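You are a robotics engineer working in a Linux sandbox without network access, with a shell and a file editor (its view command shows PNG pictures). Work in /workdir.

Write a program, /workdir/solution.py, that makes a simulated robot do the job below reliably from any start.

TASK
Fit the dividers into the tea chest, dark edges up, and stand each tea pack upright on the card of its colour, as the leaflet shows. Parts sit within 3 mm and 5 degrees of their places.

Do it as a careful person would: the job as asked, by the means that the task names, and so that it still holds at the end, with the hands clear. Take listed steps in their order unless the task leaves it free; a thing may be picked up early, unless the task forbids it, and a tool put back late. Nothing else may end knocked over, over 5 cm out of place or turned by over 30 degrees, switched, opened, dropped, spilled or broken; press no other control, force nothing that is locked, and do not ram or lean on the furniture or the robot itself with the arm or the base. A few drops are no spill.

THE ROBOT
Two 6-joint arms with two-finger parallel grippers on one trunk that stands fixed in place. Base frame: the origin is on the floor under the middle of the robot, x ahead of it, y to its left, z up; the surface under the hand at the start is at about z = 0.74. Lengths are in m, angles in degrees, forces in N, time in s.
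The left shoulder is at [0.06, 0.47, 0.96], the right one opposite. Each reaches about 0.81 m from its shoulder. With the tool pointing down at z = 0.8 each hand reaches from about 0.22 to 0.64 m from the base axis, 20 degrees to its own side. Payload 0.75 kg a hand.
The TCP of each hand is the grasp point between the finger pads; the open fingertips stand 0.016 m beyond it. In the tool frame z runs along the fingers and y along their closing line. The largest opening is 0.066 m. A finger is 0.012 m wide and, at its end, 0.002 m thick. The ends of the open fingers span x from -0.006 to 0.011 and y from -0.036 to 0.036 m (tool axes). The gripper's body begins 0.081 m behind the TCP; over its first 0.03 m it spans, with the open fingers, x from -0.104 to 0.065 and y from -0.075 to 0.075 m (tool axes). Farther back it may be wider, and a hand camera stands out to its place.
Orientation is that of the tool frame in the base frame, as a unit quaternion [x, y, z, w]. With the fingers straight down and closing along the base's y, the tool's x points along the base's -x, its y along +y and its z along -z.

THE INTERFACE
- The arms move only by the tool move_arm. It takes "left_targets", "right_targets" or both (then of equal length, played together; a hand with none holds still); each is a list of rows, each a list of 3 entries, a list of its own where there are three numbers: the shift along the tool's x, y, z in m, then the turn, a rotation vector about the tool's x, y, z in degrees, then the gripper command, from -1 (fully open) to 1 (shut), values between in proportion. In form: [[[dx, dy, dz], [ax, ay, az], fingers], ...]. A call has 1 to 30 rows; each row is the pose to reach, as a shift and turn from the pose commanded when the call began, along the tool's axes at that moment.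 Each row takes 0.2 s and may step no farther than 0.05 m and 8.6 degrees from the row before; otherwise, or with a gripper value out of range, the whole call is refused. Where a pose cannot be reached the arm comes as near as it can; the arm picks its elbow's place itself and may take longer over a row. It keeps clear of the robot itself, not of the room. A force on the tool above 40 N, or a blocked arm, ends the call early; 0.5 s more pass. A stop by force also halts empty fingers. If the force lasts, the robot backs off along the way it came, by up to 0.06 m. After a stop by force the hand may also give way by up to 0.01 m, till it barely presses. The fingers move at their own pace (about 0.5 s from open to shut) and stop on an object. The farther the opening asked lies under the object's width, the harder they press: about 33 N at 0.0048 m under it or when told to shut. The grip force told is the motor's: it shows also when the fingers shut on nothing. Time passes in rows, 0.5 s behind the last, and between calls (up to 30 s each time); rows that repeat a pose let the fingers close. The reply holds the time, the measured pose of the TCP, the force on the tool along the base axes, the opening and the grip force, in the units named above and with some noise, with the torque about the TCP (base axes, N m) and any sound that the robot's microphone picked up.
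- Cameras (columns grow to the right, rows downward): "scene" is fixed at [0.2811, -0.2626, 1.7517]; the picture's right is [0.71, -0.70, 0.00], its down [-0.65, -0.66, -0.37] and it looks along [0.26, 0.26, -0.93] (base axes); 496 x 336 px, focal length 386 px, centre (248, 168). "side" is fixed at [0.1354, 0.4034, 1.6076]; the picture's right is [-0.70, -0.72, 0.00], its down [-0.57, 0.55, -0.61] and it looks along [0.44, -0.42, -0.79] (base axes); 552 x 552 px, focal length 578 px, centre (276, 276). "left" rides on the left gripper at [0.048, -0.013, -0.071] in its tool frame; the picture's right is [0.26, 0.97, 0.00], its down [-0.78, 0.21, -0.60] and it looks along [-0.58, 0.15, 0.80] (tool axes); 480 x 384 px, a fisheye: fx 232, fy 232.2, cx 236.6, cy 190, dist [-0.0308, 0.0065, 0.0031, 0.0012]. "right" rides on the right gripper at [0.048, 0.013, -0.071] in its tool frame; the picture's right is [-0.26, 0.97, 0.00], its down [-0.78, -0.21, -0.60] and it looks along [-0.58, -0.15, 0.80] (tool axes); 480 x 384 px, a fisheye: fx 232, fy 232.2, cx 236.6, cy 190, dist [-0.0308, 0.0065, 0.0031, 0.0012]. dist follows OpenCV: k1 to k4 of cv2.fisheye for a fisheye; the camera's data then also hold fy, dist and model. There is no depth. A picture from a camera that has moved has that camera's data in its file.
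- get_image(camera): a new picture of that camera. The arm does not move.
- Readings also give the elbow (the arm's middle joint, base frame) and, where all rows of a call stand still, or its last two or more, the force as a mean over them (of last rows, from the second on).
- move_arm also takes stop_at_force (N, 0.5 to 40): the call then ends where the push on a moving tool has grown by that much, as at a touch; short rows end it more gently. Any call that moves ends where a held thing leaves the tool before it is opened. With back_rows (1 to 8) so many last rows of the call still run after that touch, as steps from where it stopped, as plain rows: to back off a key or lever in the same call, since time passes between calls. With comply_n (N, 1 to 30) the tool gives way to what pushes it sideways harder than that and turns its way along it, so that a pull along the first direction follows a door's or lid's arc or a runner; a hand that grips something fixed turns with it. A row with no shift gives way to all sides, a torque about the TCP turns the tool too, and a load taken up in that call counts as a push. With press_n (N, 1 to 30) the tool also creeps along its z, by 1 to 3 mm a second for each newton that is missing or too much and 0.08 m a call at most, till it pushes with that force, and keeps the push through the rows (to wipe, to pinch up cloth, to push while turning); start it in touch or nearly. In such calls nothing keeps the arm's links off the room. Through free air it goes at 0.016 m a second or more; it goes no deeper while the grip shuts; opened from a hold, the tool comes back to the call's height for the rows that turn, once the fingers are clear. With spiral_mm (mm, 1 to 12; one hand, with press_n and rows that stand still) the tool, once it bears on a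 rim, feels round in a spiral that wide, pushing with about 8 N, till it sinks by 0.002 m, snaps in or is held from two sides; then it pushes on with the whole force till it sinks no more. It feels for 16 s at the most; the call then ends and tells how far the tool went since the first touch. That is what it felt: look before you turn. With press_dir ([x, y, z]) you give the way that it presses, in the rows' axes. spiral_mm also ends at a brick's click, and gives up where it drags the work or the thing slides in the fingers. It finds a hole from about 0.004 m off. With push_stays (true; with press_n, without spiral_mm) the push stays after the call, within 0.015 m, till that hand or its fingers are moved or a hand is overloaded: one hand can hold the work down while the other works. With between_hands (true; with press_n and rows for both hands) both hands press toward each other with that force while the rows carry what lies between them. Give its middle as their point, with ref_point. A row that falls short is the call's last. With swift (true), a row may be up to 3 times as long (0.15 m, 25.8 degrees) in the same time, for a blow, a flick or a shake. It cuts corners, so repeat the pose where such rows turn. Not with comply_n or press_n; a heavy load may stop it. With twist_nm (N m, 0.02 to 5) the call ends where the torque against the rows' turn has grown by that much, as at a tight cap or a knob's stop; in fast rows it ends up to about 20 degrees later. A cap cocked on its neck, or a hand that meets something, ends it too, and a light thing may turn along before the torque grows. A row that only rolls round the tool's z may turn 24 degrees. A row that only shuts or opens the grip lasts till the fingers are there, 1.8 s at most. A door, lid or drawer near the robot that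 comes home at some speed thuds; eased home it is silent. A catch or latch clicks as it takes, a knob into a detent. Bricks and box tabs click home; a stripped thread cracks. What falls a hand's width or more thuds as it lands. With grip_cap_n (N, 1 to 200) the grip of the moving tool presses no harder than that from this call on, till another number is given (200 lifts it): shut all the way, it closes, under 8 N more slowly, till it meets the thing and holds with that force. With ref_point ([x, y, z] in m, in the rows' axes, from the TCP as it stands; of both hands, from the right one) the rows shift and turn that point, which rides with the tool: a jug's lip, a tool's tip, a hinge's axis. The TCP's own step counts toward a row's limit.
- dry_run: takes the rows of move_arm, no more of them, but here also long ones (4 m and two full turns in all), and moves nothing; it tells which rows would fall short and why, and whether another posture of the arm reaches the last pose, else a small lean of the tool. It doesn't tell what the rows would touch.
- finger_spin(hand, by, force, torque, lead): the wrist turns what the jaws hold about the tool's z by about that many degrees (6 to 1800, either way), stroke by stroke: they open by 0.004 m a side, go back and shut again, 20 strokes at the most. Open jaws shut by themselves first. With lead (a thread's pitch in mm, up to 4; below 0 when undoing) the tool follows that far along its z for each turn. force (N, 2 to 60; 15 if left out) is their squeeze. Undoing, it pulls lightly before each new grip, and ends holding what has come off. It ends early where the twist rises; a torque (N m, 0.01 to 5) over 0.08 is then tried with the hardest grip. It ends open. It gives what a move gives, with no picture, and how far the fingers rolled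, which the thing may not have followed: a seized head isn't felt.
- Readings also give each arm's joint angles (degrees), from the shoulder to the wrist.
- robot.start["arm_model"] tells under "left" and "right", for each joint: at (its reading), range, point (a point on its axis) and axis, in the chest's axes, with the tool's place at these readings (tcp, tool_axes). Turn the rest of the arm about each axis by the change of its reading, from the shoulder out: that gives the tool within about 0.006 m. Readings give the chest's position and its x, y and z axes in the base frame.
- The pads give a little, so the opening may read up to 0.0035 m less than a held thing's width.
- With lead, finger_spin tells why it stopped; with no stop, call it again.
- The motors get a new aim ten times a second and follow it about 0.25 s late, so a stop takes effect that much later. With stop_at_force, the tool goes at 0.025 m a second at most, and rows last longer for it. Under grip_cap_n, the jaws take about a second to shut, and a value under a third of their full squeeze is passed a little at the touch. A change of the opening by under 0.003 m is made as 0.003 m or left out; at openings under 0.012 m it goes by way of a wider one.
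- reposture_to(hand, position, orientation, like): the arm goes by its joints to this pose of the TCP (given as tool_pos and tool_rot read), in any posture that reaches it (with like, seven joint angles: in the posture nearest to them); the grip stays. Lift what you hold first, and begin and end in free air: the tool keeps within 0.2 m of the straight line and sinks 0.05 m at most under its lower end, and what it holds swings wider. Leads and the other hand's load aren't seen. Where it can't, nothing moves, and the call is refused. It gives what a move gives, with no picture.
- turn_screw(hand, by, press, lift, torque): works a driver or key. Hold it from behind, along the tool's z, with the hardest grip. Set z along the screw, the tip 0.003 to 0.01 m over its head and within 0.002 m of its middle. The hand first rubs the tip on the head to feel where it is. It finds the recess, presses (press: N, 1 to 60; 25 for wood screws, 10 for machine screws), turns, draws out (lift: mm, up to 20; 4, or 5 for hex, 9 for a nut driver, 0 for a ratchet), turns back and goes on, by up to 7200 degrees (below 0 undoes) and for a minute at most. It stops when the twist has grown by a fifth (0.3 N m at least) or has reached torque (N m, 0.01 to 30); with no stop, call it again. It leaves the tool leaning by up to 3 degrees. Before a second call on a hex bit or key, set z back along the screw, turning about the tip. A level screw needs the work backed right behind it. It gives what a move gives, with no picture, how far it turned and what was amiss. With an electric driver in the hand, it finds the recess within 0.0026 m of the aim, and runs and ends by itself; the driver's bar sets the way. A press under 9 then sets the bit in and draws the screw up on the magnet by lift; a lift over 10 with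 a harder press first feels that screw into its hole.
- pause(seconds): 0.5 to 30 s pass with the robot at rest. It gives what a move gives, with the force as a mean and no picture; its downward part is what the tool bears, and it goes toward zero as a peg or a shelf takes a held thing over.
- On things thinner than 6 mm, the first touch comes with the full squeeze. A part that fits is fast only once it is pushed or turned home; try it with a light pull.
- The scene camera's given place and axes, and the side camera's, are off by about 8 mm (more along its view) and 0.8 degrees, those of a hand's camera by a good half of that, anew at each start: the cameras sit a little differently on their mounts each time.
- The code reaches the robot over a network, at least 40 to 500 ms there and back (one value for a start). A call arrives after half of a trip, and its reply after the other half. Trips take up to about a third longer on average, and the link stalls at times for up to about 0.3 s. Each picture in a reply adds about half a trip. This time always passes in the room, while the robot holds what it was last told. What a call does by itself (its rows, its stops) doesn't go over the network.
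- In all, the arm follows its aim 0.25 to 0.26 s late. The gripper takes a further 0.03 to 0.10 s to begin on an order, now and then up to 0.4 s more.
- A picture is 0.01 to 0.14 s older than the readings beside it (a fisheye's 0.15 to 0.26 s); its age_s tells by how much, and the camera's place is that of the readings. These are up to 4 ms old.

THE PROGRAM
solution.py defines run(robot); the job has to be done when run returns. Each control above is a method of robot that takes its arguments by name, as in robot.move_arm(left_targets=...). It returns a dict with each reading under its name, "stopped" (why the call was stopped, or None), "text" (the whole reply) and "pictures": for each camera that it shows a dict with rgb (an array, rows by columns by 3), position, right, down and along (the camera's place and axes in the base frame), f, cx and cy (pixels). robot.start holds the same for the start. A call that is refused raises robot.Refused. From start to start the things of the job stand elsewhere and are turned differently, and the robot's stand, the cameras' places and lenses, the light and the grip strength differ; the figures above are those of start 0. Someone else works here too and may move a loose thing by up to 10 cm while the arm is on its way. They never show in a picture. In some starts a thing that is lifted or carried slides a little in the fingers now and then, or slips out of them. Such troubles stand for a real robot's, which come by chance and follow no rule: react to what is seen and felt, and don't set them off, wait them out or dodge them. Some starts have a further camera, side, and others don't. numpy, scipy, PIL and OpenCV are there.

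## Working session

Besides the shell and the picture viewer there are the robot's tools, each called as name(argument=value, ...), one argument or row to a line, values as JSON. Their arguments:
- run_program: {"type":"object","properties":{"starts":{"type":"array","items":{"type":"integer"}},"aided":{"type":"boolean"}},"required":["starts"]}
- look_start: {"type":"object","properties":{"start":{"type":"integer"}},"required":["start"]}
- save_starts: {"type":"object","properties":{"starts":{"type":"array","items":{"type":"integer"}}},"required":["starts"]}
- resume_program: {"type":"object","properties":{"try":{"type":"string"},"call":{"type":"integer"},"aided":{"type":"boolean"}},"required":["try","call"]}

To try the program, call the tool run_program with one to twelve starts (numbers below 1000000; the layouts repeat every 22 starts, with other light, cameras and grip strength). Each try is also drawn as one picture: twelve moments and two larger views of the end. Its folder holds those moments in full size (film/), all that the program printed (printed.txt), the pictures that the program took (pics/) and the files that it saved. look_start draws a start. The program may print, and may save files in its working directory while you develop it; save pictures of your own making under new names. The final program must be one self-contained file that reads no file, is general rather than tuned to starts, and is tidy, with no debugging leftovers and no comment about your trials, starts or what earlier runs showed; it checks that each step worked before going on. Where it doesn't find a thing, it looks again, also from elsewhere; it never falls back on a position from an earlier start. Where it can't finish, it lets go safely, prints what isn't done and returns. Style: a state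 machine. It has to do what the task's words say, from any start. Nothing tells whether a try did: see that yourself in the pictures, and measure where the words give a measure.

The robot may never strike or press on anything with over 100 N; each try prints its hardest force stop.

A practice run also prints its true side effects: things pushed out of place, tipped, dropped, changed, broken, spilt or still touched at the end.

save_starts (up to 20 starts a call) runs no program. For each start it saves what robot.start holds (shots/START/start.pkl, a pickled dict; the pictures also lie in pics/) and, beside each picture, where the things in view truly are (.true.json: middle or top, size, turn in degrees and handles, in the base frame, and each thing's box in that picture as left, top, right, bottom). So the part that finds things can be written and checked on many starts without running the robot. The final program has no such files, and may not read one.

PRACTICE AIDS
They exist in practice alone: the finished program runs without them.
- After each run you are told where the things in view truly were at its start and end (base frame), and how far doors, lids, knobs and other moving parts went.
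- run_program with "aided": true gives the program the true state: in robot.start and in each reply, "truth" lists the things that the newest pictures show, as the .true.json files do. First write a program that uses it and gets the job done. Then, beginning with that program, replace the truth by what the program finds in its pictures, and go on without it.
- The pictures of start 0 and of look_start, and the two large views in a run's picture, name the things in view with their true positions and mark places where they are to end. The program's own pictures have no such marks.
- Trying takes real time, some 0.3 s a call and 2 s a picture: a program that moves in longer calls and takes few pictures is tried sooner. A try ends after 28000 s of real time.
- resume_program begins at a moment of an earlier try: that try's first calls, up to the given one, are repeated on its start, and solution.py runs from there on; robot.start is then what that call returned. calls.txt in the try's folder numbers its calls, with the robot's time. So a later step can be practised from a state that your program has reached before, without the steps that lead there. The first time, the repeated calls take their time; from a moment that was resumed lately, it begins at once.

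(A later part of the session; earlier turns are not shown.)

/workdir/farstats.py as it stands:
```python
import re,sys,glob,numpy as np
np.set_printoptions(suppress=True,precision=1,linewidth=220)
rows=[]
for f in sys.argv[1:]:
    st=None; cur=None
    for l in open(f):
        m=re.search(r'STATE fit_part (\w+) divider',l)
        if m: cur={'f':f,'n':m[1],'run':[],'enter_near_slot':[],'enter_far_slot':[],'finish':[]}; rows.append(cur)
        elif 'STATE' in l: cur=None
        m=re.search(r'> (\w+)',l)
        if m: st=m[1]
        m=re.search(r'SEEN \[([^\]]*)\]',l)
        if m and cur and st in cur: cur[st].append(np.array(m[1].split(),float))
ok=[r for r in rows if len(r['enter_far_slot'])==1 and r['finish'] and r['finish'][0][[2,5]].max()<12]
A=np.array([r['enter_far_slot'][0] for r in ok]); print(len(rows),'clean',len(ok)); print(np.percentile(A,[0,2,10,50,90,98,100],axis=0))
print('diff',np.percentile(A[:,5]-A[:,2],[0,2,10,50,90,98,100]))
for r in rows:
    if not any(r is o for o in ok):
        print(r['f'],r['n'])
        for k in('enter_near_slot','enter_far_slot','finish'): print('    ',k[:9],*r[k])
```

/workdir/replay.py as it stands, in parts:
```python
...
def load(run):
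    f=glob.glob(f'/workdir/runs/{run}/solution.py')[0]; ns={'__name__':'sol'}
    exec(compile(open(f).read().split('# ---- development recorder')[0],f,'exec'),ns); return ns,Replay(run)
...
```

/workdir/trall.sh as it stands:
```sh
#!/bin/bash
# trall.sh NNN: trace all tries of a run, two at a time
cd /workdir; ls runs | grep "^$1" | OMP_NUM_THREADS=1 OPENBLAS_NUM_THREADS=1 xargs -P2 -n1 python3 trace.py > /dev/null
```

run_program(
  starts=[146,102,144,137,140,65,124,133,109,118,101,99],
  aided=true,
)

```text
start 146: the program ran to its end; ended at 724 s after 402 calls; force stops 0; side effects: none; picture: runs/058_start146/film.png
truly, at the start (base frame, m): long divider middle [0.607, 0.258, 0.773], turned -81.0 degrees; short divider middle [0.429, 0.23, 0.773], turned -81.0 degrees; short divider middle [0.489, 0.239, 0.773], turned -81.0 degrees; short divider middle [0.548, 0.249, 0.773], turned -81.0 degrees; black tea pack middle [0.645, -0.454, 0.785], turned -80.0 degrees; blue tea pack middle [0.52, -0.307, 0.785], turned -84.0 degrees; green tea pack middle [0.734, -0.357, 0.785], turned -84.0 degrees; yellow tea pack middle [0.545, -0.469, 0.785], turned -81.0 degrees; red tea pack middle [0.621, -0.292, 0.785], turned -83.0 degrees; orange tea pack middle [0.722, -0.276, 0.785], turned -82.0 degrees; purple tea pack middle [0.532, -0.388, 0.785], turned -79.0 degrees; white tea pack middle [0.639, -0.388, 0.785], turned 93.0 degrees; cocoa drink box middle [0.367, -0.919, 0.757], turned 11.0 degrees; divider holder middle [0.518, 0.244, 0.753], turned -81.0 degrees; divider tray middle [0.538, 0.247, 0.746], turned -81.0 degrees; tea chest middle [0.544, -0.088, 0.77], turned -81.0 degrees
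truly, at the end (base frame, m): long divider middle [0.542, -0.063, 0.774], turned -100.0 degrees; short divider middle [0.55, -0.015, 0.774], turned -10.0 degrees; short divider middle [0.533, -0.11, 0.774], turned -10.0 degrees; short divider middle [0.542, -0.063, 0.774], turned -10.0 degrees; black tea pack middle [0.593, 0.0, 0.792], turned -100.0 degrees; blue tea pack middle [0.585, -0.046, 0.792], turned -100.0 degrees; green tea pack middle [0.577, -0.094, 0.792], turned -101.0 degrees; yellow tea pack middle [0.567, -0.142, 0.792], turned -101.0 degrees; red tea pack middle [0.516, 0.014, 0.792], turned -100.0 degrees; orange tea pack middle [0.509, -0.033, 0.792], turned -100.0 degrees; purple tea pack middle [0.499, -0.078, 0.792], turned -100.0 degrees; white tea pack middle [0.489, -0.127, 0.792], turned 80.0 degrees; breakfast tray middle [0.374, 0.665, 0.749], turned -81.0 degrees; cocoa drink box middle [0.367, -0.919, 0.757], turned 11.0 degrees

start 102: the program ran to its end; ended at 663 s after 419 calls; force stops 0; side effects: none; picture: runs/058_start102/film.png
truly, at the start (base frame, m): long divider middle [0.607, 0.258, 0.773], turned -81.0 degrees; short divider middle [0.429, 0.23, 0.773], turned -81.0 degrees; short divider middle [0.489, 0.239, 0.773], turned -81.0 degrees; short divider middle [0.548, 0.249, 0.773], turned -81.0 degrees; black tea pack middle [0.646, -0.454, 0.785], turned -80.0 degrees; blue tea pack middle [0.52, -0.307, 0.785], turned -84.0 degrees; green tea pack middle [0.734, -0.357, 0.785], turned -84.0 degrees; yellow tea pack middle [0.545, -0.469, 0.785], turned -81.0 degrees; red tea pack middle [0.621, -0.291, 0.785], turned -83.0 degrees; orange tea pack middle [0.722, -0.276, 0.785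], turned -82.0 degrees; purple tea pack middle [0.532, -0.388, 0.785], turned -79.0 degrees; white tea pack middle [0.64, -0.388, 0.785], turned 93.0 degrees; divider holder middle [0.518, 0.244, 0.753], turned -81.0 degrees; tea chest middle [0.544, -0.088, 0.77], turned -81.0 degrees; divider tray middle [0.538, 0.247, 0.746], turned -81.0 degrees
truly, at the end (base frame, m): long divider middle [0.543, -0.068, 0.774], turned -101.0 degrees; short divider middle [0.552, -0.021, 0.774], turned -10.0 degrees; short divider middle [0.535, -0.116, 0.774], turned -11.0 degrees; short divider middle [0.544, -0.068, 0.774], turned -10.0 degrees; black tea pack middle [0.595, -0.005, 0.792], turned -100.0 degrees; blue tea pack middle [0.587, -0.053, 0.792], turned -100.0 degrees; green tea pack middle [0.576, -0.098, 0.792], turned -101.0 degrees; yellow tea pack middle [0.568, -0.146, 0.792], turned -102.0 degrees; red tea pack middle [0.518, 0.008, 0.792], turned -100.0 degrees; orange tea pack middle [0.51, -0.039, 0.792], turned -100.0 degrees; purple tea pack middle [0.499, -0.085, 0.792], turned -101.0 degrees; white tea pack middle [0.491, -0.132, 0.792], turned 80.0 degrees; breakfast tray middle [0.374, 0.665, 0.749], turned -81.0 degrees; cocoa drink box middle [0.368, -0.919, 0.757], turned 11.0 degrees

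start 144: the program ran to its end; ended at 788 s after 550 calls; force stops 0; side effects: none; picture: runs/058_start144/film.png
truly, at the start (base frame, m): long divider middle [0.628, 0.263, 0.773], turned -93.0 degrees; short divider middle [0.448, 0.273, 0.773], turned -93.0 degrees; short divider middle [0.508, 0.27, 0.773], turned -93.0 degrees; short divider middle [0.568, 0.267, 0.773], turned -93.0 degrees; black tea pack middle [0.523, -0.404, 0.785], turned -92.0 degrees; blue tea pack middle [0.429, -0.235, 0.785], turned -96.0 degrees; green tea pack middle [0.629, -0.327, 0.785], turned -96.0 degrees; yellow tea pack middle [0.421, -0.399, 0.785], turned -93.0 degrees; red tea pack middle [0.531, -0.24, 0.785], turned -95.0 degrees; orange tea pack middle [0.633, -0.246, 0.785], turned -94.0 degrees; purple tea pack middle [0.425, -0.317, 0.785], turned -91.0 degrees; white tea pack middle [0.551, -0.334, 0.785], turned -167.0 degrees; tea chest middle [0.497, -0.025, 0.77], turned -93.0 degrees; divider holder middle [0.538, 0.268, 0.753], turned -93.0 degrees; divider tray middle [0.558, 0.267, 0.746], turned -93.0 degrees; tea tray middle [0.527, -0.322, 0.746], turned -93.0 degrees
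truly, at the end (base frame, m): long divider middle [0.497, -0.021, 0.774], turned -89.0 degrees; short divider middle [0.497, 0.026, 0.774], turned 1.0 degrees; short divider middle [0.498, -0.07, 0.774], turned 1.0 degrees; short divider middle [0.497, -0.022, 0.774], turned 1.0 degrees; black tea pack middle [0.535, 0.051, 0.792], turned -89.0 degrees; blue tea pack middle [0.536, 0.002, 0.792], turned -90.0 degrees; green tea pack middle [0.538, -0.046, 0.792], turned -89.0 degrees; yellow tea pack middle [0.537, -0.094, 0.792], turned -89.0 degrees; red tea pack middle [0.458, 0.05, 0.792], turned -89.0 degrees; orange tea pack middle [0.458, 0.002, 0.792], turned -90.0 degrees; purple tea pack middle [0.458, -0.045, 0.792], turned -90.0 degrees; white tea pack middle [0.459, -0.094, 0.792], turned -90.0 degrees; cocoa drink box middle [0.156, -0.803, 0.757], turned -1.0 degrees; raisin box middle [0.281, -0.81, 0.75], turned -5.0 degrees; cheese pack middle [0.396, -0.816, 0.75], turned -2.0 degrees; breakfast tray middle [0.483, 0.747, 0.749], turned -93.0 degrees

start 137: the program ran to its end; ended at 702 s after 452 calls; force stops 0; side effects: none; picture: runs/058_start137/film.png
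truly, at the start (base frame, m): long divider middle [0.648, 0.236, 0.773], turned -96.0 degrees; short divider middle [0.469, 0.255, 0.773], turned -96.0 degrees; short divider middle [0.529, 0.248, 0.773], turned -96.0 degrees; short divider middle [0.588, 0.242, 0.773], turned -96.0 degrees; black tea pack middle [0.507, -0.425, 0.785], turned -95.0 degrees; blue tea pack middle [0.423, -0.251, 0.785], turned -99.0 degrees; green tea pack middle [0.617, -0.354, 0.785], turned -99.0 degrees; yellow tea pack middle [0.406, -0.414, 0.785], turned -96.0 degrees; red tea pack middle [0.524, -0.262, 0.785], turned -98.0 degrees; orange tea pack middle [0.626, -0.273, 0.785], turned -97.0 degrees; purple tea pack middle [0.414, -0.333, 0.785], turned -94.0 degrees; white tea pack middle [0.516, -0.344, 0.785], turned -93.0 degrees; tea tray middle [0.516, -0.344, 0.746], turned -96.0 degrees; tea chest middle [0.502, -0.045, 0.77], turned -96.0 degrees
truly, at the end (base frame, m): long divider middle [0.501, -0.038, 0.774], turned -96.0 degrees; short divider middle [0.506, 0.01, 0.774], turned -6.0 degrees; short divider middle [0.496, -0.086, 0.774], turned -6.0 degrees; short divider middle [0.501, -0.038, 0.774], turned -6.0 degrees; black tea pack middle [0.547, 0.029, 0.792], turned -95.0 degrees; blue tea pack middle [0.543, -0.019, 0.792], turned -96.0 degrees; green tea pack middle [0.538, -0.067, 0.792], turned -96.0 degrees; yellow tea pack middle [0.532, -0.113, 0.792], turned -96.0 degrees; red tea pack middle [0.469, 0.037, 0.792], turned -95.0 degrees; orange tea pack middle [0.464, -0.01, 0.792], turned -95.0 degrees; purple tea pack middle [0.46, -0.057, 0.792], turned -95.0 degrees; white tea pack middle [0.456, -0.105, 0.792], turned -96.0 degrees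; raisin box middle [0.244, -0.817, 0.75], turned -8.0 degrees; cocoa drink box middle [0.12, -0.804, 0.757], turned -4.0 degrees; cheese pack middle [0.358, -0.83, 0.75], turned -5.0 degrees; breakfast tray middle [0.53, 0.726, 0.749], turned -96.0 degrees

start 140: the program ran to its end; ended at 680 s after 415 calls; force stops 0; side effects: none; picture: runs/058_start140/film.png
truly, at the start (base frame, m): long divider middle [0.613, 0.272, 0.773], turned -93.0 degrees; short divider middle [0.433, 0.28, 0.773], turned -93.0 degrees; short divider middle [0.493, 0.278, 0.773], turned -93.0 degrees; short divider middle [0.553, 0.275, 0.773], turned -93.0 degrees; black tea pack middle [0.525, -0.371, 0.785], turned -91.0 degrees; blue tea pack middle [0.428, -0.204, 0.785], turned -95.0 degrees; green tea pack middle [0.63, -0.293, 0.785], turned -95.0 degrees; yellow tea pack middle [0.423, -0.368, 0.785], turned -92.0 degrees; red tea pack middle [0.53, -0.207, 0.785], turned -94.0 degrees; orange tea pack middle [0.632, -0.211, 0.785], turned -93.0 degrees; purple tea pack middle [0.426, -0.286, 0.785], turned -90.0 degrees; white tea pack middle [0.528, -0.289, 0.785], turned -89.0 degrees; tea chest middle [0.493, 0.007, 0.77], turned -92.0 degrees; tea tray middle [0.528, -0.289, 0.746], turned -92.0 degrees; divider holder middle [0.523, 0.276, 0.753], turned -93.0 degrees; divider tray middle [0.543, 0.275, 0.746], turned -93.0 degrees
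truly, at the end (base frame, m): long divider middle [0.491, 0.006, 0.774], turned -83.0 degrees; short divider middle [0.485, 0.054, 0.774], turned 7.0 degrees; short divider middle [0.497, -0.042, 0.774], turned 7.0 degrees; short divider middle [0.491, 0.005, 0.774], turned 7.0 degrees; black tea pack middle [0.52, 0.081, 0.792], turned -82.0 degrees; blue tea pack middle [0.526, 0.035, 0.792], turned -82.0 degrees; green tea pack middle [0.533, -0.012, 0.792], turned -82.0 degrees; yellow tea pack middle [0.539, -0.062, 0.792], turned 97.0 degrees; red tea pack middle [0.442, 0.072, 0.792], turned -82.0 degrees; orange tea pack middle [0.449, 0.024, 0.792], turned -82.0 degrees; purple tea pack middle [0.455, -0.022, 0.792], turned -82.0 degrees; white tea pack middle [0.462, -0.07, 0.792], turned -83.0 degrees; cocoa drink box middle [0.165, -0.777, 0.757], turned 0.0 degrees; raisin box middle [0.29, -0.781, 0.75], turned -4.0 degrees; cheese pack middle [0.405, -0.785, 0.75], turned -1.0 degrees; breakfast tray middle [0.465, 0.779, 0.749], turned -92.0 degrees

start 65: the program ran to its end; ended at 684 s after 431 calls; force stops 0; side effects: none; picture: runs/058_start65/film.png
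truly, at the start (base frame, m): long divider middle [0.688, 0.26, 0.773], turned -99.0 degrees; short divider middle [0.51, 0.288, 0.773], turned -99.0 degrees; short divider middle [0.57, 0.279, 0.773], turned -99.0 degrees; short divider middle [0.629, 0.269, 0.773], turned -99.0 degrees; black tea pack middle [0.51, -0.36, 0.785], turned -99.0 degrees; blue tea pack middle [0.439, -0.18, 0.785], turned -103.0 degrees; green tea pack middle [0.625, -0.298, 0.785], turned -103.0 degrees; yellow tea pack middle [0.409, -0.342, 0.785], turned -100.0 degrees; red tea pack middle [0.539, -0.199, 0.785], turned -102.0 degrees; orange tea pack middle [0.639, -0.217, 0.785], turned -101.0 degrees; purple tea pack middle [0.424, -0.261, 0.785], turned -98.0 degrees; white tea pack middle [0.536, -0.267, 0.785], turned -85.0 degrees; tea chest middle [0.533, 0.019, 0.77], turned -100.0 degrees; tea tray middle [0.524, -0.279, 0.746], turned -100.0 degrees; divider holder middle [0.599, 0.274, 0.753], turned -99.0 degrees
truly, at the end (base frame, m): long divider middle [0.53, 0.023, 0.774], turned -84.0 degrees; short divider middle [0.525, 0.07, 0.774], turned 6.0 degrees; short divider middle [0.535, -0.025, 0.774], turned 6.0 degrees; short divider middle [0.531, 0.022, 0.774], turned 6.0 degrees; black tea pack middle [0.562, 0.098, 0.792], turned -84.0 degrees; blue tea pack middle [0.566, 0.049, 0.792], turned -84.0 degrees; green tea pack middle [0.573, 0.004, 0.792], turned -84.0 degrees; yellow tea pack middle [0.579, -0.047, 0.792], turned -85.0 degrees; red tea pack middle [0.484, 0.09, 0.792], turned -84.0 degrees; orange tea pack middle [0.489, 0.042, 0.792], turned -84.0 degrees; purple tea pack middle [0.493, -0.005, 0.792], turned -84.0 degrees; white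 tea pack middle [0.498, -0.052, 0.792], turned -83.0 degrees; raisin box middle [0.218, -0.732, 0.75], turned -12.0 degrees; cocoa drink box middle [0.095, -0.709, 0.757], turned -8.0 degrees; cheese pack middle [0.331, -0.752, 0.75], turned -9.0 degrees

start 124: the program ran to its end; ended at 900 s after 479 calls; force stops 0; side effects: none; picture: runs/058_start124/film.png
truly, at the start (base frame, m): long divider middle [0.607, 0.258, 0.773], turned -81.0 degrees; short divider middle [0.429, 0.23, 0.773], turned -81.0 degrees; short divider middle [0.489, 0.239, 0.773], turned -81.0 degrees; short divider middle [0.548, 0.249, 0.773], turned -81.0 degrees; black tea pack middle [0.645, -0.454, 0.785], turned -80.0 degrees; blue tea pack middle [0.52, -0.307, 0.785], turned -84.0 degrees; green tea pack middle [0.734, -0.357, 0.785], turned -84.0 degrees; yellow tea pack middle [0.545, -0.469, 0.785], turned -81.0 degrees; red tea pack middle [0.621, -0.292, 0.785], turned -83.0 degrees; orange tea pack middle [0.722, -0.276, 0.785], turned -82.0 degrees; purple tea pack middle [0.532, -0.388, 0.785], turned -79.0 degrees; white tea pack middle [0.639, -0.388, 0.785], turned 93.0 degrees; tea chest middle [0.544, -0.088, 0.77], turned -81.0 degrees; tea tray middle [0.633, -0.373, 0.746], turned -81.0 degrees; divider holder middle [0.518, 0.244, 0.753], turned -81.0 degrees; divider tray middle [0.538, 0.247, 0.746], turned -81.0 degrees
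truly, at the end (base frame, m): long divider middle [0.537, -0.074, 0.774], turned -100.0 degrees; short divider middle [0.545, -0.026, 0.774], turned -10.0 degrees; short divider middle [0.528, -0.121, 0.774], turned -10.0 degrees; short divider middle [0.537, -0.074, 0.774], turned -10.0 degrees; black tea pack middle [0.586, -0.01, 0.792], turned -100.0 degrees; blue tea pack middle [0.579, -0.057, 0.792], turned -99.0 degrees; green tea pack middle [0.571, -0.104, 0.792], turned -100.0 degrees; yellow tea pack middle [0.562, -0.151, 0.792], turned -101.0 degrees; red tea pack middle [0.51, 0.004, 0.792], turned -100.0 degrees; orange tea pack middle [0.504, -0.044, 0.792], turned -99.0 degrees; purple tea pack middle [0.493, -0.09, 0.792], turned -100.0 degrees; white tea pack middle [0.484, -0.137, 0.792], turned 79.0 degrees; breakfast tray middle [0.374, 0.665, 0.749], turned -81.0 degrees; cocoa drink box middle [0.367, -0.919, 0.757], turned 11.0 degrees

start 133: the program ran to its end; ended at 688 s after 414 calls; force stops 0; side effects: none; picture: runs/058_start133/film.png
truly, at the start (base frame, m): long divider middle [0.628, 0.297, 0.773], turned -92.0 degrees; short divider middle [0.448, 0.303, 0.773], turned -92.0 degrees; short divider middle [0.508, 0.301, 0.773], turned -92.0 degrees; short divider middle [0.568, 0.299, 0.773], turned -92.0 degrees; black tea pack middle [0.536, -0.372, 0.785], turned -91.0 degrees; blue tea pack middle [0.439, -0.205, 0.785], turned -95.0 degrees; green tea pack middle [0.64, -0.294, 0.785], turned -95.0 degrees; yellow tea pack middle [0.434, -0.369, 0.785], turned -92.0 degrees; red tea pack middle [0.541, -0.208, 0.785], turned -94.0 degrees; orange tea pack middle [0.643, -0.212, 0.785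], turned -93.0 degrees; purple tea pack middle [0.437, -0.287, 0.785], turned -90.0 degrees; white tea pack middle [0.539, -0.29, 0.785], turned -89.0 degrees; raisin box middle [0.302, -0.783, 0.75], turned -4.0 degrees; tea chest middle [0.503, 0.006, 0.77], turned -92.0 degrees; cheese pack middle [0.417, -0.787, 0.75], turned -1.0 degrees; cocoa drink box middle [0.177, -0.779, 0.757], turned 0.0 degrees
truly, at the end (base frame, m): long divider middle [0.498, 0.003, 0.774], turned -82.0 degrees; short divider middle [0.491, 0.051, 0.774], turned 8.0 degrees; short divider middle [0.506, -0.045, 0.774], turned 8.0 degrees; short divider middle [0.499, 0.002, 0.774], turned 8.0 degrees; black tea pack middle [0.527, 0.08, 0.792], turned -82.0 degrees; blue tea pack middle [0.534, 0.032, 0.792], turned -82.0 degrees; green tea pack middle [0.542, -0.016, 0.792], turned -79.0 degrees; yellow tea pack middle [0.547, -0.062, 0.792], turned -82.0 degrees; red tea pack middle [0.449, 0.067, 0.792], turned -82.0 degrees; orange tea pack middle [0.457, 0.022, 0.792], turned -81.0 degrees; purple tea pack middle [0.462, -0.026, 0.792], turned -81.0 degrees; white tea pack middle [0.47, -0.073, 0.792], turned -82.0 degrees; cocoa drink box middle [0.177, -0.779, 0.757], turned 0.0 degrees; raisin box middle [0.302, -0.783, 0.75], turned -4.0 degrees; cheese pack middle [0.417, -0.787, 0.75], turned -1.0 degrees; breakfast tray middle [0.473, 0.777, 0.749], turned -92.0 degrees

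start 109: the program ran to its end; ended at 734 s after 434 calls; force stops 0; side effects: none; picture: runs/058_start109/film.png
truly, at the start (base frame, m): long divider middle [0.688, 0.26, 0.773], turned -99.0 degrees; short divider middle [0.51, 0.288, 0.773], turned -99.0 degrees; short divider middle [0.57, 0.278, 0.773], turned -99.0 degrees; short divider middle [0.629, 0.269, 0.773], turned -99.0 degrees; black tea pack middle [0.509, -0.36, 0.785], turned -99.0 degrees; blue tea pack middle [0.439, -0.18, 0.785], turned -103.0 degrees; green tea pack middle [0.625, -0.298, 0.785], turned -103.0 degrees; yellow tea pack middle [0.409, -0.342, 0.785], turned -100.0 degrees; red tea pack middle [0.539, -0.199, 0.785], turned -102.0 degrees; orange tea pack middle [0.639, -0.217, 0.785], turned -101.0 degrees; purple tea pack middle [0.424, -0.261, 0.785], turned -98.0 degrees; white tea pack middle [0.536, -0.267, 0.785], turned -85.0 degrees; tea tray middle [0.524, -0.28, 0.746], turned -100.0 degrees; tea chest middle [0.533, 0.019, 0.77], turned -100.0 degrees; breakfast tray middle [0.618, 0.786, 0.749], turned -100.0 degrees
truly, at the end (base frame, m): long divider middle [0.527, 0.02, 0.774], turned -84.0 degrees; short divider middle [0.522, 0.068, 0.774], turned 6.0 degrees; short divider middle [0.532, -0.028, 0.774], turned 6.0 degrees; short divider middle [0.527, 0.02, 0.774], turned 6.0 degrees; black tea pack middle [0.559, 0.095, 0.792], turned -85.0 degrees; blue tea pack middle [0.564, 0.049, 0.792], turned -84.0 degrees; green tea pack middle [0.568, 0.0, 0.792], turned -84.0 degrees; yellow tea pack middle [0.572, -0.047, 0.792], turned -83.0 degrees; red tea pack middle [0.48, 0.087, 0.792], turned -84.0 degrees; orange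 tea pack middle [0.486, 0.04, 0.792], turned -84.0 degrees; purple tea pack middle [0.49, -0.008, 0.792], turned -85.0 degrees; white tea pack middle [0.494, -0.055, 0.792], turned -85.0 degrees; raisin box middle [0.218, -0.732, 0.75], turned -12.0 degrees; cocoa drink box middle [0.095, -0.709, 0.757], turned -8.0 degrees; cheese pack middle [0.331, -0.752, 0.75], turned -9.0 degrees

start 118: the program ran to its end; ended at 699 s after 398 calls; force stops 0; side effects: none; picture: runs/058_start118/film.png
truly, at the start (base frame, m): long divider middle [0.613, 0.272, 0.773], turned -93.0 degrees; short divider middle [0.433, 0.28, 0.773], turned -93.0 degrees; short divider middle [0.493, 0.278, 0.773], turned -93.0 degrees; short divider middle [0.553, 0.275, 0.773], turned -93.0 degrees; black tea pack middle [0.525, -0.371, 0.785], turned -91.0 degrees; blue tea pack middle [0.428, -0.204, 0.785], turned -95.0 degrees; green tea pack middle [0.63, -0.293, 0.785], turned -95.0 degrees; yellow tea pack middle [0.423, -0.368, 0.785], turned -92.0 degrees; red tea pack middle [0.53, -0.207, 0.785], turned -94.0 degrees; orange tea pack middle [0.632, -0.211, 0.785], turned -93.0 degrees; purple tea pack middle [0.426, -0.286, 0.785], turned -90.0 degrees; white tea pack middle [0.528, -0.289, 0.785], turned -89.0 degrees; divider holder middle [0.523, 0.276, 0.753], turned -93.0 degrees; divider tray middle [0.543, 0.275, 0.746], turned -93.0 degrees; tea chest middle [0.493, 0.007, 0.77], turned -92.0 degrees; tea tray middle [0.528, -0.289, 0.746], turned -92.0 degrees
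truly, at the end (base frame, m): long divider middle [0.489, 0.006, 0.774], turned -82.0 degrees; short divider middle [0.482, 0.053, 0.774], turned 8.0 degrees; short divider middle [0.496, -0.042, 0.774], turned 8.0 degrees; short divider middle [0.49, 0.005, 0.774], turned 8.0 degrees; black tea pack middle [0.519, 0.082, 0.792], turned -82.0 degrees; blue tea pack middle [0.525, 0.035, 0.792], turned -82.0 degrees; green tea pack middle [0.532, -0.012, 0.792], turned -82.0 degrees; yellow tea pack middle [0.538, -0.061, 0.792], turned -82.0 degrees; red tea pack middle [0.44, 0.07, 0.792], turned -82.0 degrees; orange tea pack middle [0.449, 0.024, 0.792], turned -82.0 degrees; purple tea pack middle [0.454, -0.024, 0.792], turned -83.0 degrees; white tea pack middle [0.461, -0.071, 0.792], turned -82.0 degrees; cocoa drink box middle [0.165, -0.777, 0.757], turned 0.0 degrees; raisin box middle [0.29, -0.781, 0.75], turned -4.0 degrees; cheese pack middle [0.405, -0.785, 0.75], turned -1.0 degrees; breakfast tray middle [0.465, 0.779, 0.749], turned -92.0 degrees

start 101: the program ran to its end; ended at 716 s after 420 calls; force stops 0; side effects: none; picture: runs/058_start101/film.png
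truly, at the start (base frame, m): long divider middle [0.639, 0.325, 0.773], turned -90.0 degrees; short divider middle [0.459, 0.326, 0.773], turned -90.0 degrees; short divider middle [0.519, 0.326, 0.773], turned -90.0 degrees; short divider middle [0.579, 0.326, 0.773], turned -90.0 degrees; black tea pack middle [0.574, -0.383, 0.785], turned -89.0 degrees; blue tea pack middle [0.472, -0.219, 0.785], turned -93.0 degrees; green tea pack middle [0.676, -0.301, 0.785], turned -93.0 degrees; yellow tea pack middle [0.472, -0.383, 0.785], turned -90.0 degrees; red tea pack middle [0.574, -0.219, 0.785], turned -92.0 degrees; orange tea pack middle [0.676, -0.219, 0.785], turned -91.0 degrees; purple tea pack middle [0.472, -0.301, 0.785], turned -88.0 degrees; white tea pack middle [0.574, -0.301, 0.785], turned -87.0 degrees; tea chest middle [0.529, -0.006, 0.77], turned -90.0 degrees; tea tray middle [0.574, -0.301, 0.746], turned -90.0 degrees
truly, at the end (base frame, m): long divider middle [0.524, -0.01, 0.774], turned -86.0 degrees; short divider middle [0.521, 0.037, 0.774], turned 4.0 degrees; short divider middle [0.528, -0.058, 0.774], turned 4.0 degrees; short divider middle [0.524, -0.01, 0.774], turned 4.0 degrees; black tea pack middle [0.558, 0.064, 0.792], turned -86.0 degrees; blue tea pack middle [0.563, 0.017, 0.792], turned -86.0 degrees; green tea pack middle [0.566, -0.031, 0.792], turned -86.0 degrees; yellow tea pack middle [0.569, -0.079, 0.792], turned -85.0 degrees; red tea pack middle [0.481, 0.058, 0.792], turned -85.0 degrees; orange tea pack middle [0.484, 0.011, 0.792], turned -85.0 degrees; purple tea pack middle [0.488, -0.037, 0.792], turned -86.0 degrees; white tea pack middle [0.49, -0.085, 0.792], turned -86.0 degrees; cocoa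 drink box middle [0.228, -0.8, 0.757], turned 2.0 degrees; raisin box middle [0.353, -0.801, 0.75], turned -2.0 degrees; cheese pack middle [0.468, -0.801, 0.75], turned 1.0 degrees; breakfast tray middle [0.476, 0.764, 0.749], turned -90.0 degrees

start 99: the program ran to its end; ended at 867 s after 474 calls; force stops 0; side effects: none; picture: runs/058_start99/film.png
truly, at the start (base frame, m): long divider middle [0.602, 0.33, 0.773], turned -87.0 degrees; short divider middle [0.422, 0.321, 0.773], turned -87.0 degrees; short divider middle [0.482, 0.324, 0.773], turned -87.0 degrees; short divider middle [0.542, 0.327, 0.773], turned -87.0 degrees; black tea pack middle [0.56, -0.344, 0.785], turned -87.0 degrees; blue tea pack middle [0.453, -0.183, 0.785], turned -91.0 degrees; green tea pack middle [0.659, -0.259, 0.785], turned -91.0 degrees; yellow tea pack middle [0.458, -0.347, 0.785], turned -88.0 degrees; red tea pack middle [0.555, -0.18, 0.785], turned -90.0 degrees; orange tea pack middle [0.657, -0.177, 0.785], turned -89.0 degrees; purple tea pack middle [0.455, -0.265, 0.785], turned -86.0 degrees; white tea pack middle [0.557, -0.262, 0.785], turned -85.0 degrees; raisin box middle [0.368, -0.773, 0.75], turned 1.0 degrees; cocoa drink box middle [0.243, -0.78, 0.757], turned 5.0 degrees; cheese pack middle [0.483, -0.767, 0.75], turned 4.0 degrees; divider holder middle [0.512, 0.326, 0.753], turned -87.0 degrees
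truly, at the end (base frame, m): long divider middle [0.496, 0.027, 0.774], turned -77.0 degrees; short divider middle [0.485, 0.075, 0.774], turned 14.0 degrees; short divider middle [0.507, -0.02, 0.774], turned 13.0 degrees; short divider middle [0.496, 0.027, 0.774], turned 13.0 degrees; black tea pack middle [0.517, 0.106, 0.792], turned -77.0 degrees; blue tea pack middle [0.529, 0.06, 0.792], turned -76.0 degrees; green tea pack middle [0.54, 0.013, 0.792], turned -77.0 degrees; yellow tea pack middle [0.551, -0.033, 0.792], turned -76.0 degrees; red tea pack middle [0.441, 0.088, 0.792], turned -77.0 degrees; orange tea pack middle [0.453, 0.043, 0.792], turned -76.0 degrees; purple tea pack middle [0.463, -0.005, 0.792], turned -76.0 degrees; white tea pack middle [0.474, -0.052, 0.792], turned -77.0 degrees; cocoa drink box middle [0.243, -0.78, 0.757], turned 5.0 degrees; raisin box middle [0.368, -0.773, 0.75], turned 1.0 degrees; breakfast tray middle [0.408, 0.796, 0.749], turned -87.0 degrees; cheese pack middle [0.483, -0.767, 0.75], turned 4.0 degrees
pick_part: the left arm stopped: stopped in row 7 (left hand): the held thing left the tool; the commanded pose is now the measured one
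```

```bash
cd /workdir && cat endcheck.py; cat ends.py; python3 ends.py 058; (./trall.sh 058 > /dev/null 2>&1 &)
```

```text
"""stdin: start: 4 divider yaws | 12 x,y pairs (mm) as the run prints them"""
import sys,numpy as np
np.set_printoptions(suppress=True,precision=1,linewidth=200)
C=np.array([(x,k*48) for x in(39,-39) for k in(1.5,.5,-.5,-1.5)]); A=[]
for line in sys.stdin:
    name,rest=line.split(':'); y,p=rest.split('|'); y=np.array(y.split(),float)+(90,0,0,0); p=np.array(p.split(),float).reshape(12,2)
    a=np.radians(y.mean()); R=np.array([[np.cos(a),np.sin(a)],[-np.sin(a),np.cos(a)]])
    e=(p[4:]-p[:4].mean(0))@R.T-C; A.append(e); print(name,np.linalg.norm(e,axis=1))
A=np.array(A); print('mean',A.mean(0).T,'sd',A.std(0).T,sep='\n')
"""end errors from the last truth entries in aided dev logs"""
import sys,pickle,glob,numpy as np
np.set_printoptions(suppress=True,precision=1,linewidth=200)
C=np.array([(x,k*48) for x in(39,-39) for k in(1.5,.5,-.5,-1.5)]); A=[]
cols='black blue green yellow red orange purple white'.split()
for pre in sys.argv[1:]:
  for run in sorted(glob.glob(f'runs/{pre}_*')):
    L=pickle.load(open(run+'/log.pkl','rb')); full=[]
    for n,k,r in L:
        if isinstance(r,dict) and r.get('truth'):
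            names=[t['name'] for t in r['truth']]
            if sum('divider' in n and 'long' in n or 'short' in n for n in names)>=2 and sum('tea pack' in n for n in names)==8: full.append(r['truth'])
    T=full[-1]; D=[t for t in T if t['name'] in('long divider','short divider')]
    yaw=np.mean([(t['yaw']+45)%90-45 for t in D]+[(t['yaw']+45)%90-45 for t in T if t['name']=='tea chest'])
    a=np.radians(yaw); R=np.array([[np.cos(a),np.sin(a)],[-np.sin(a),np.cos(a)]])
    d=np.array([t['centre'][:2] for t in D])*1000@R.T
    P=np.array([[t for t in T if t['name']==c+' tea pack'][0]['centre'] for c in cols])*1000; p=P[:,:2]@R.T
    d[:,1]-=48*np.round((d[:,1]-p[:,1].mean())/48)
    e=p-d.mean(0)-C
    if abs(e).max()<8: A.append(e)
    print(run,len(D),np.linalg.norm(e,axis=1),set(P[:,2]))
A=np.array(A); print('mean',A.mean(0).T,'sd',A.std(0).T,sep='\n')
runs/058_start101 4 [0.3 1.6 1.3 0.9 1.1 0.3 1.  0.4] {np.float64(792.0)}
runs/058_start102 4 [0.4 1.5 1.8 0.7 1.7 1.5 1.8 1. ] {np.float64(792.0)}
runs/058_start109 4 [1.  1.3 0.4 1.4 0.9 0.4 0.7 1.9] {np.float64(792.0)}
runs/058_start118 4 [1.2 0.6 1.2 0.6 1.5 1.7 0.3 0.4] {np.float64(792.0)}
runs/058_start124 4 [1.7 0.3 0.2 0.8 0.8 1.6 1.3 2. ] {np.float64(792.0)}
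runs/058_start133 4 [0.5 0.2 1.6 1.1 1.8 1.  1.3 1. ] {np.float64(792.0)}
runs/058_start137 4 [0.6 1.1 1.3 0.7 1.  0.7 0.8 1.4] {np.float64(792.0)}
runs/058_start140 4 [1.3 1.  1.4 1.2 1.6 0.9 0.9 1. ] {np.float64(792.0)}
runs/058_start144 4 [0.1 0.9 1.6 1.1 1.1 0.5 1.6 0.7] {np.float64(792.0)}
runs/058_start146 4 [1.4 0.7 1.3 1.7 0.9 1.6 1.6 1.8] {np.float64(792.0)}
runs/058_start65 4 [0.5 1.5 1.9 3.1 0.1 0.3 1.1 1.5] {np.float64(792.0)}
runs/058_start99 4 [0.5 0.7 0.6 1.  0.7 1.4 0.5 0.6] {np.float64(792.0)}
mean
[[-0.1  0.4  0.6  0.  -0.4  0.5 -0.5 -0.5]
 [-0.4 -0.1  0.1 -0.2 -0.6 -0.1  0.4  0.4]]
sd
[[0.7 0.7 0.9 0.9 0.7 0.7 0.7 1. ]
 [0.5 0.7 0.7 1.  0.6 0.7 0.6 0.5]]
```

```bash
cd /workdir && cat ends3.py | head -40; cat > /tmp/e65.py <<'E'
import sys,pickle,glob,numpy as np
np.set_printoptions(suppress=True,precision=1,linewidth=200)
L=pickle.load(open('runs/058_start65/log.pkl','rb')); last=None
for i,(n,k,r) in enumerate(L):
    if isinstance(r,dict) and r.get('truth') and i>250:
        T={t['name']:t for t in r['truth']}
        if 'yellow tea pack' in T and 'tea chest' in T:
            c,p=T['tea chest'],T['yellow tea pack']; a=np.radians(c['yaw']+90); R=np.array([[np.cos(a),np.sin(a)],[-np.sin(a),np.cos(a)]])
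            s=(c['centre'],c['yaw'],p['centre'],p['yaw'])
            if s!=last: print(i,s,R@(np.array(p['centre'])-c['centre'])[:2]*1000-(39,-72))
            last=s
E
python3 - < /tmp/e65.py
```

```text
"""drift of the packs while the chest is pushed back"""
import sys,pickle,glob,numpy as np
np.set_printoptions(suppress=True,precision=1,linewidth=200,sign=' ',floatmode='fixed')
C=np.array([(x,k*48) for x in(39,-39) for k in(1.5,.5,-.5,-1.5)])
cols='black blue green yellow red orange purple white'.split(); A=[]
for pre in sys.argv[1:]:
  for run in sorted(glob.glob(f'runs/{pre}_*')):
    L=pickle.load(open(f'{run}/log.pkl','rb')); E=[]
    for i,(n,k,r) in enumerate(L):
        if isinstance(r,dict) and r.get('truth'):
            T={t['name']:t for t in r['truth']}
            if 'tea chest' in T and all(c+' tea pack' in T for c in cols):
                ch=T['tea chest']; a=np.radians(ch['yaw']+90); R=np.array([[np.cos(a),np.sin(a)],[-np.sin(a),np.cos(a)]])
                P=np.array([T[c+' tea pack']['centre'][:2] for c in cols]); e=1000*(P-ch['centre'][:2])@R.T-C
                if abs(e).max()<8: E.append((ch['centre'][0],ch['yaw'],e))
    b=[e for e in E if e[0]<0.38]; a=[e for e in E if e[0]>0.42]
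    if not a or not b: continue
    d=a[-1][2]-b[-1][2]; J=np.c_[-C[:,1],C[:,0]]; th=(d*J).sum()/(J*J).sum(); res=d-th*J
    A.append(res); print(run[5:],f'turn {a[-1][1]-b[-1][1]:4.0f} rot {np.degrees(th):5.2f}','x',res[:,0],'y',res[:,1])
A=np.array(A); print('mean',A.mean(0).T,'sd',A.std(0).T,sep='\n')
251 ([0.329, 0.007, 0.77], -86.0, [0.409, -0.342, 0.785], -100.0) [  16.5 -281.7]
273 ([0.329, 0.007, 0.77], -86.0, [0.41, -0.341, 0.785], -101.0) [  17.5 -280.8]
274 ([0.329, 0.007, 0.77], -86.0, [0.411, -0.34, 0.901], -100.0) [  18.6 -279.9]
275 ([0.329, 0.007, 0.77], -86.0, [0.366, -0.07, 0.883], -86.0) [-7.5 -7.4]
277 ([0.329, 0.007, 0.77], -86.0, [0.374, -0.063, 0.847], -86.0) [ 1. -1.]
279 ([0.329, 0.007, 0.77], -86.0, [0.372, -0.063, 0.826], -86.0) [-1.  -0.8]
281 ([0.329, 0.007, 0.77], -86.0, [0.373, -0.063, 0.804], -86.0) [ 0.  -0.9]
284 ([0.329, 0.007, 0.77], -86.0, [0.374, -0.064, 0.802], -86.0) [ 0.9 -2. ]
285 ([0.329, 0.007, 0.77], -86.0, [0.374, -0.064, 0.803], -86.0) [ 0.9 -2. ]
286 ([0.329, 0.007, 0.77], -86.0, [0.372, -0.064, 0.792], -86.0) [-1.1 -1.8]
403 ([0.329, 0.007, 0.77], -86.0, [0.372, -0.065, 0.792], -86.0) [-1.1 -2.8]
404 ([0.329, 0.007, 0.77], -86.0, [0.372, -0.065, 0.794], -86.0) [-1.1 -2.8]
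406 ([0.329, 0.007, 0.77], -86.0, [0.374, -0.065, 0.792], -87.0) [ 0.9 -3. ]
407 ([0.329, 0.007, 0.77], -86.0, [0.375, -0.064, 0.792], -87.0) [ 1.9 -2. ]
426 ([0.53, 0.023, 0.77], -84.0, [0.579, -0.047, 0.792], -85.0) [ 2.4 -2.7]
```

```bash
cd /workdir && sleep 560; ls runs/058*/trace.txt | wc -l; pgrep -f trace.py
```

```text
12
```

```bash
cd /workdir && grep "CHECK yellow" runs/058_start65/trace.txt; for r in runs/058*; do echo $r $(grep -c "STATE adjust_part" $r/trace.txt) $(grep "STATE adjust_part" $r/trace.txt | awk '{print $4}'); done; python3 farstats.py runs/058*/trace.txt; cat ends2.py
```

```text
 289    CHECK yellow pack 1.8 [-1.2 -1.4 -0.2] [ 0.02 -0.07 -0.34]
 396    CHECK yellow pack 2.1 [-1.4 -1.5 -0.2] [-0.09 -0.2  -0.37]
 411    CHECK yellow pack 1.8 [ 0.9 -1.5  0.5] [-0.03 -0.11 -0.71]
runs/058_start101 0
runs/058_start102 0
runs/058_start109 1 blue
runs/058_start118 0
runs/058_start124 2 green yellow
runs/058_start133 0
runs/058_start137 0
runs/058_start140 0
runs/058_start144 6 orange white black black blue green
runs/058_start146 1 yellow
runs/058_start65 1 yellow
runs/058_start99 1 green
48 clean 45
[[-2.9 -0.9 26.9 -2.9 -0.8 26.4]
 [-2.2 -0.8 28.1 -2.3 -0.8 27.3]
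 [-2.  -0.6 28.9 -2.  -0.7 29.1]
 [-1.3  0.3 31.1 -1.3  0.5 30.7]
 [-0.   0.7 32.8 -0.   1.1 32.7]
 [ 0.5  0.9 33.5  0.5  1.5 35.2]
 [ 0.7  1.  36.3  0.7  1.5 36.4]]
diff [-5.6 -4.8 -2.7  0.3  1.8  3.8  8.1]
runs/058_start102/trace.txt long
     enter_nea [ 0.5 -0.7 37.7 -2.6 -1.6 71.7]
     enter_far [-2.6  0.  31.5 -2.6  1.4 33.3]
     finish [-2.1  0.4 25.3 -2.1  1.3 25.7] [-1.3  0.6 14.7 -1.3  0.6 12.7] [-1.8  0.4  2.1 -1.9  1.  -5.3]
runs/058_start124/trace.txt long
     enter_nea [ 3.3 -0.2 36.8  0.2 -0.9 71. ]
     enter_far [-3.4 -0.5 32.8 -3.5  0.4 30.5]
     finish [-2.1  0.  18.8 -2.1  0.6 19.8] [-2.   0.1  3.4 -2.1  0.4 -1.8]
runs/058_start99/trace.txt long
     enter_nea [ 3.1  1.5 41.5  1.4  0.4 66.6]
     enter_far [ 4.  -0.4 19.9  2.1  1.4 47.1] [-1.1 -0.2 29.  -1.2 -0.4 33.1]
     finish [-0.8 -0.1  3.  -0.9  0.5 -2. ]
"""pack errors over time, from truth entries that hold the chest"""
import sys,pickle,glob,numpy as np
np.set_printoptions(suppress=True,precision=1,linewidth=200)
C=np.array([(x,k*48) for x in(39,-39) for k in(1.5,.5,-.5,-1.5)])
cols='black blue green yellow red orange purple white'.split()
for run in sys.argv[1:]:
    L=pickle.load(open(f'runs/{run}/log.pkl','rb')); prev=None
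    for i,(n,k,r) in enumerate(L):
        if isinstance(r,dict) and r.get('truth'):
            T={t['name']:t for t in r['truth']}
            if 'tea chest' in T and all(c+' tea pack' in T for c in cols):
                ch=T['tea chest']; a=np.radians(ch['yaw']+90); R=np.array([[np.cos(a),np.sin(a)],[-np.sin(a),np.cos(a)]])
                P=np.array([T[c+' tea pack']['centre'][:2] for c in cols]); e=1000*(P-ch['centre'][:2])@R.T-C
                if abs(e).max()<8 and (prev is None or abs(e-prev).max()>0.01): print(run,i,ch['centre'],ch['yaw'],'\n',e.T); prev=e
```

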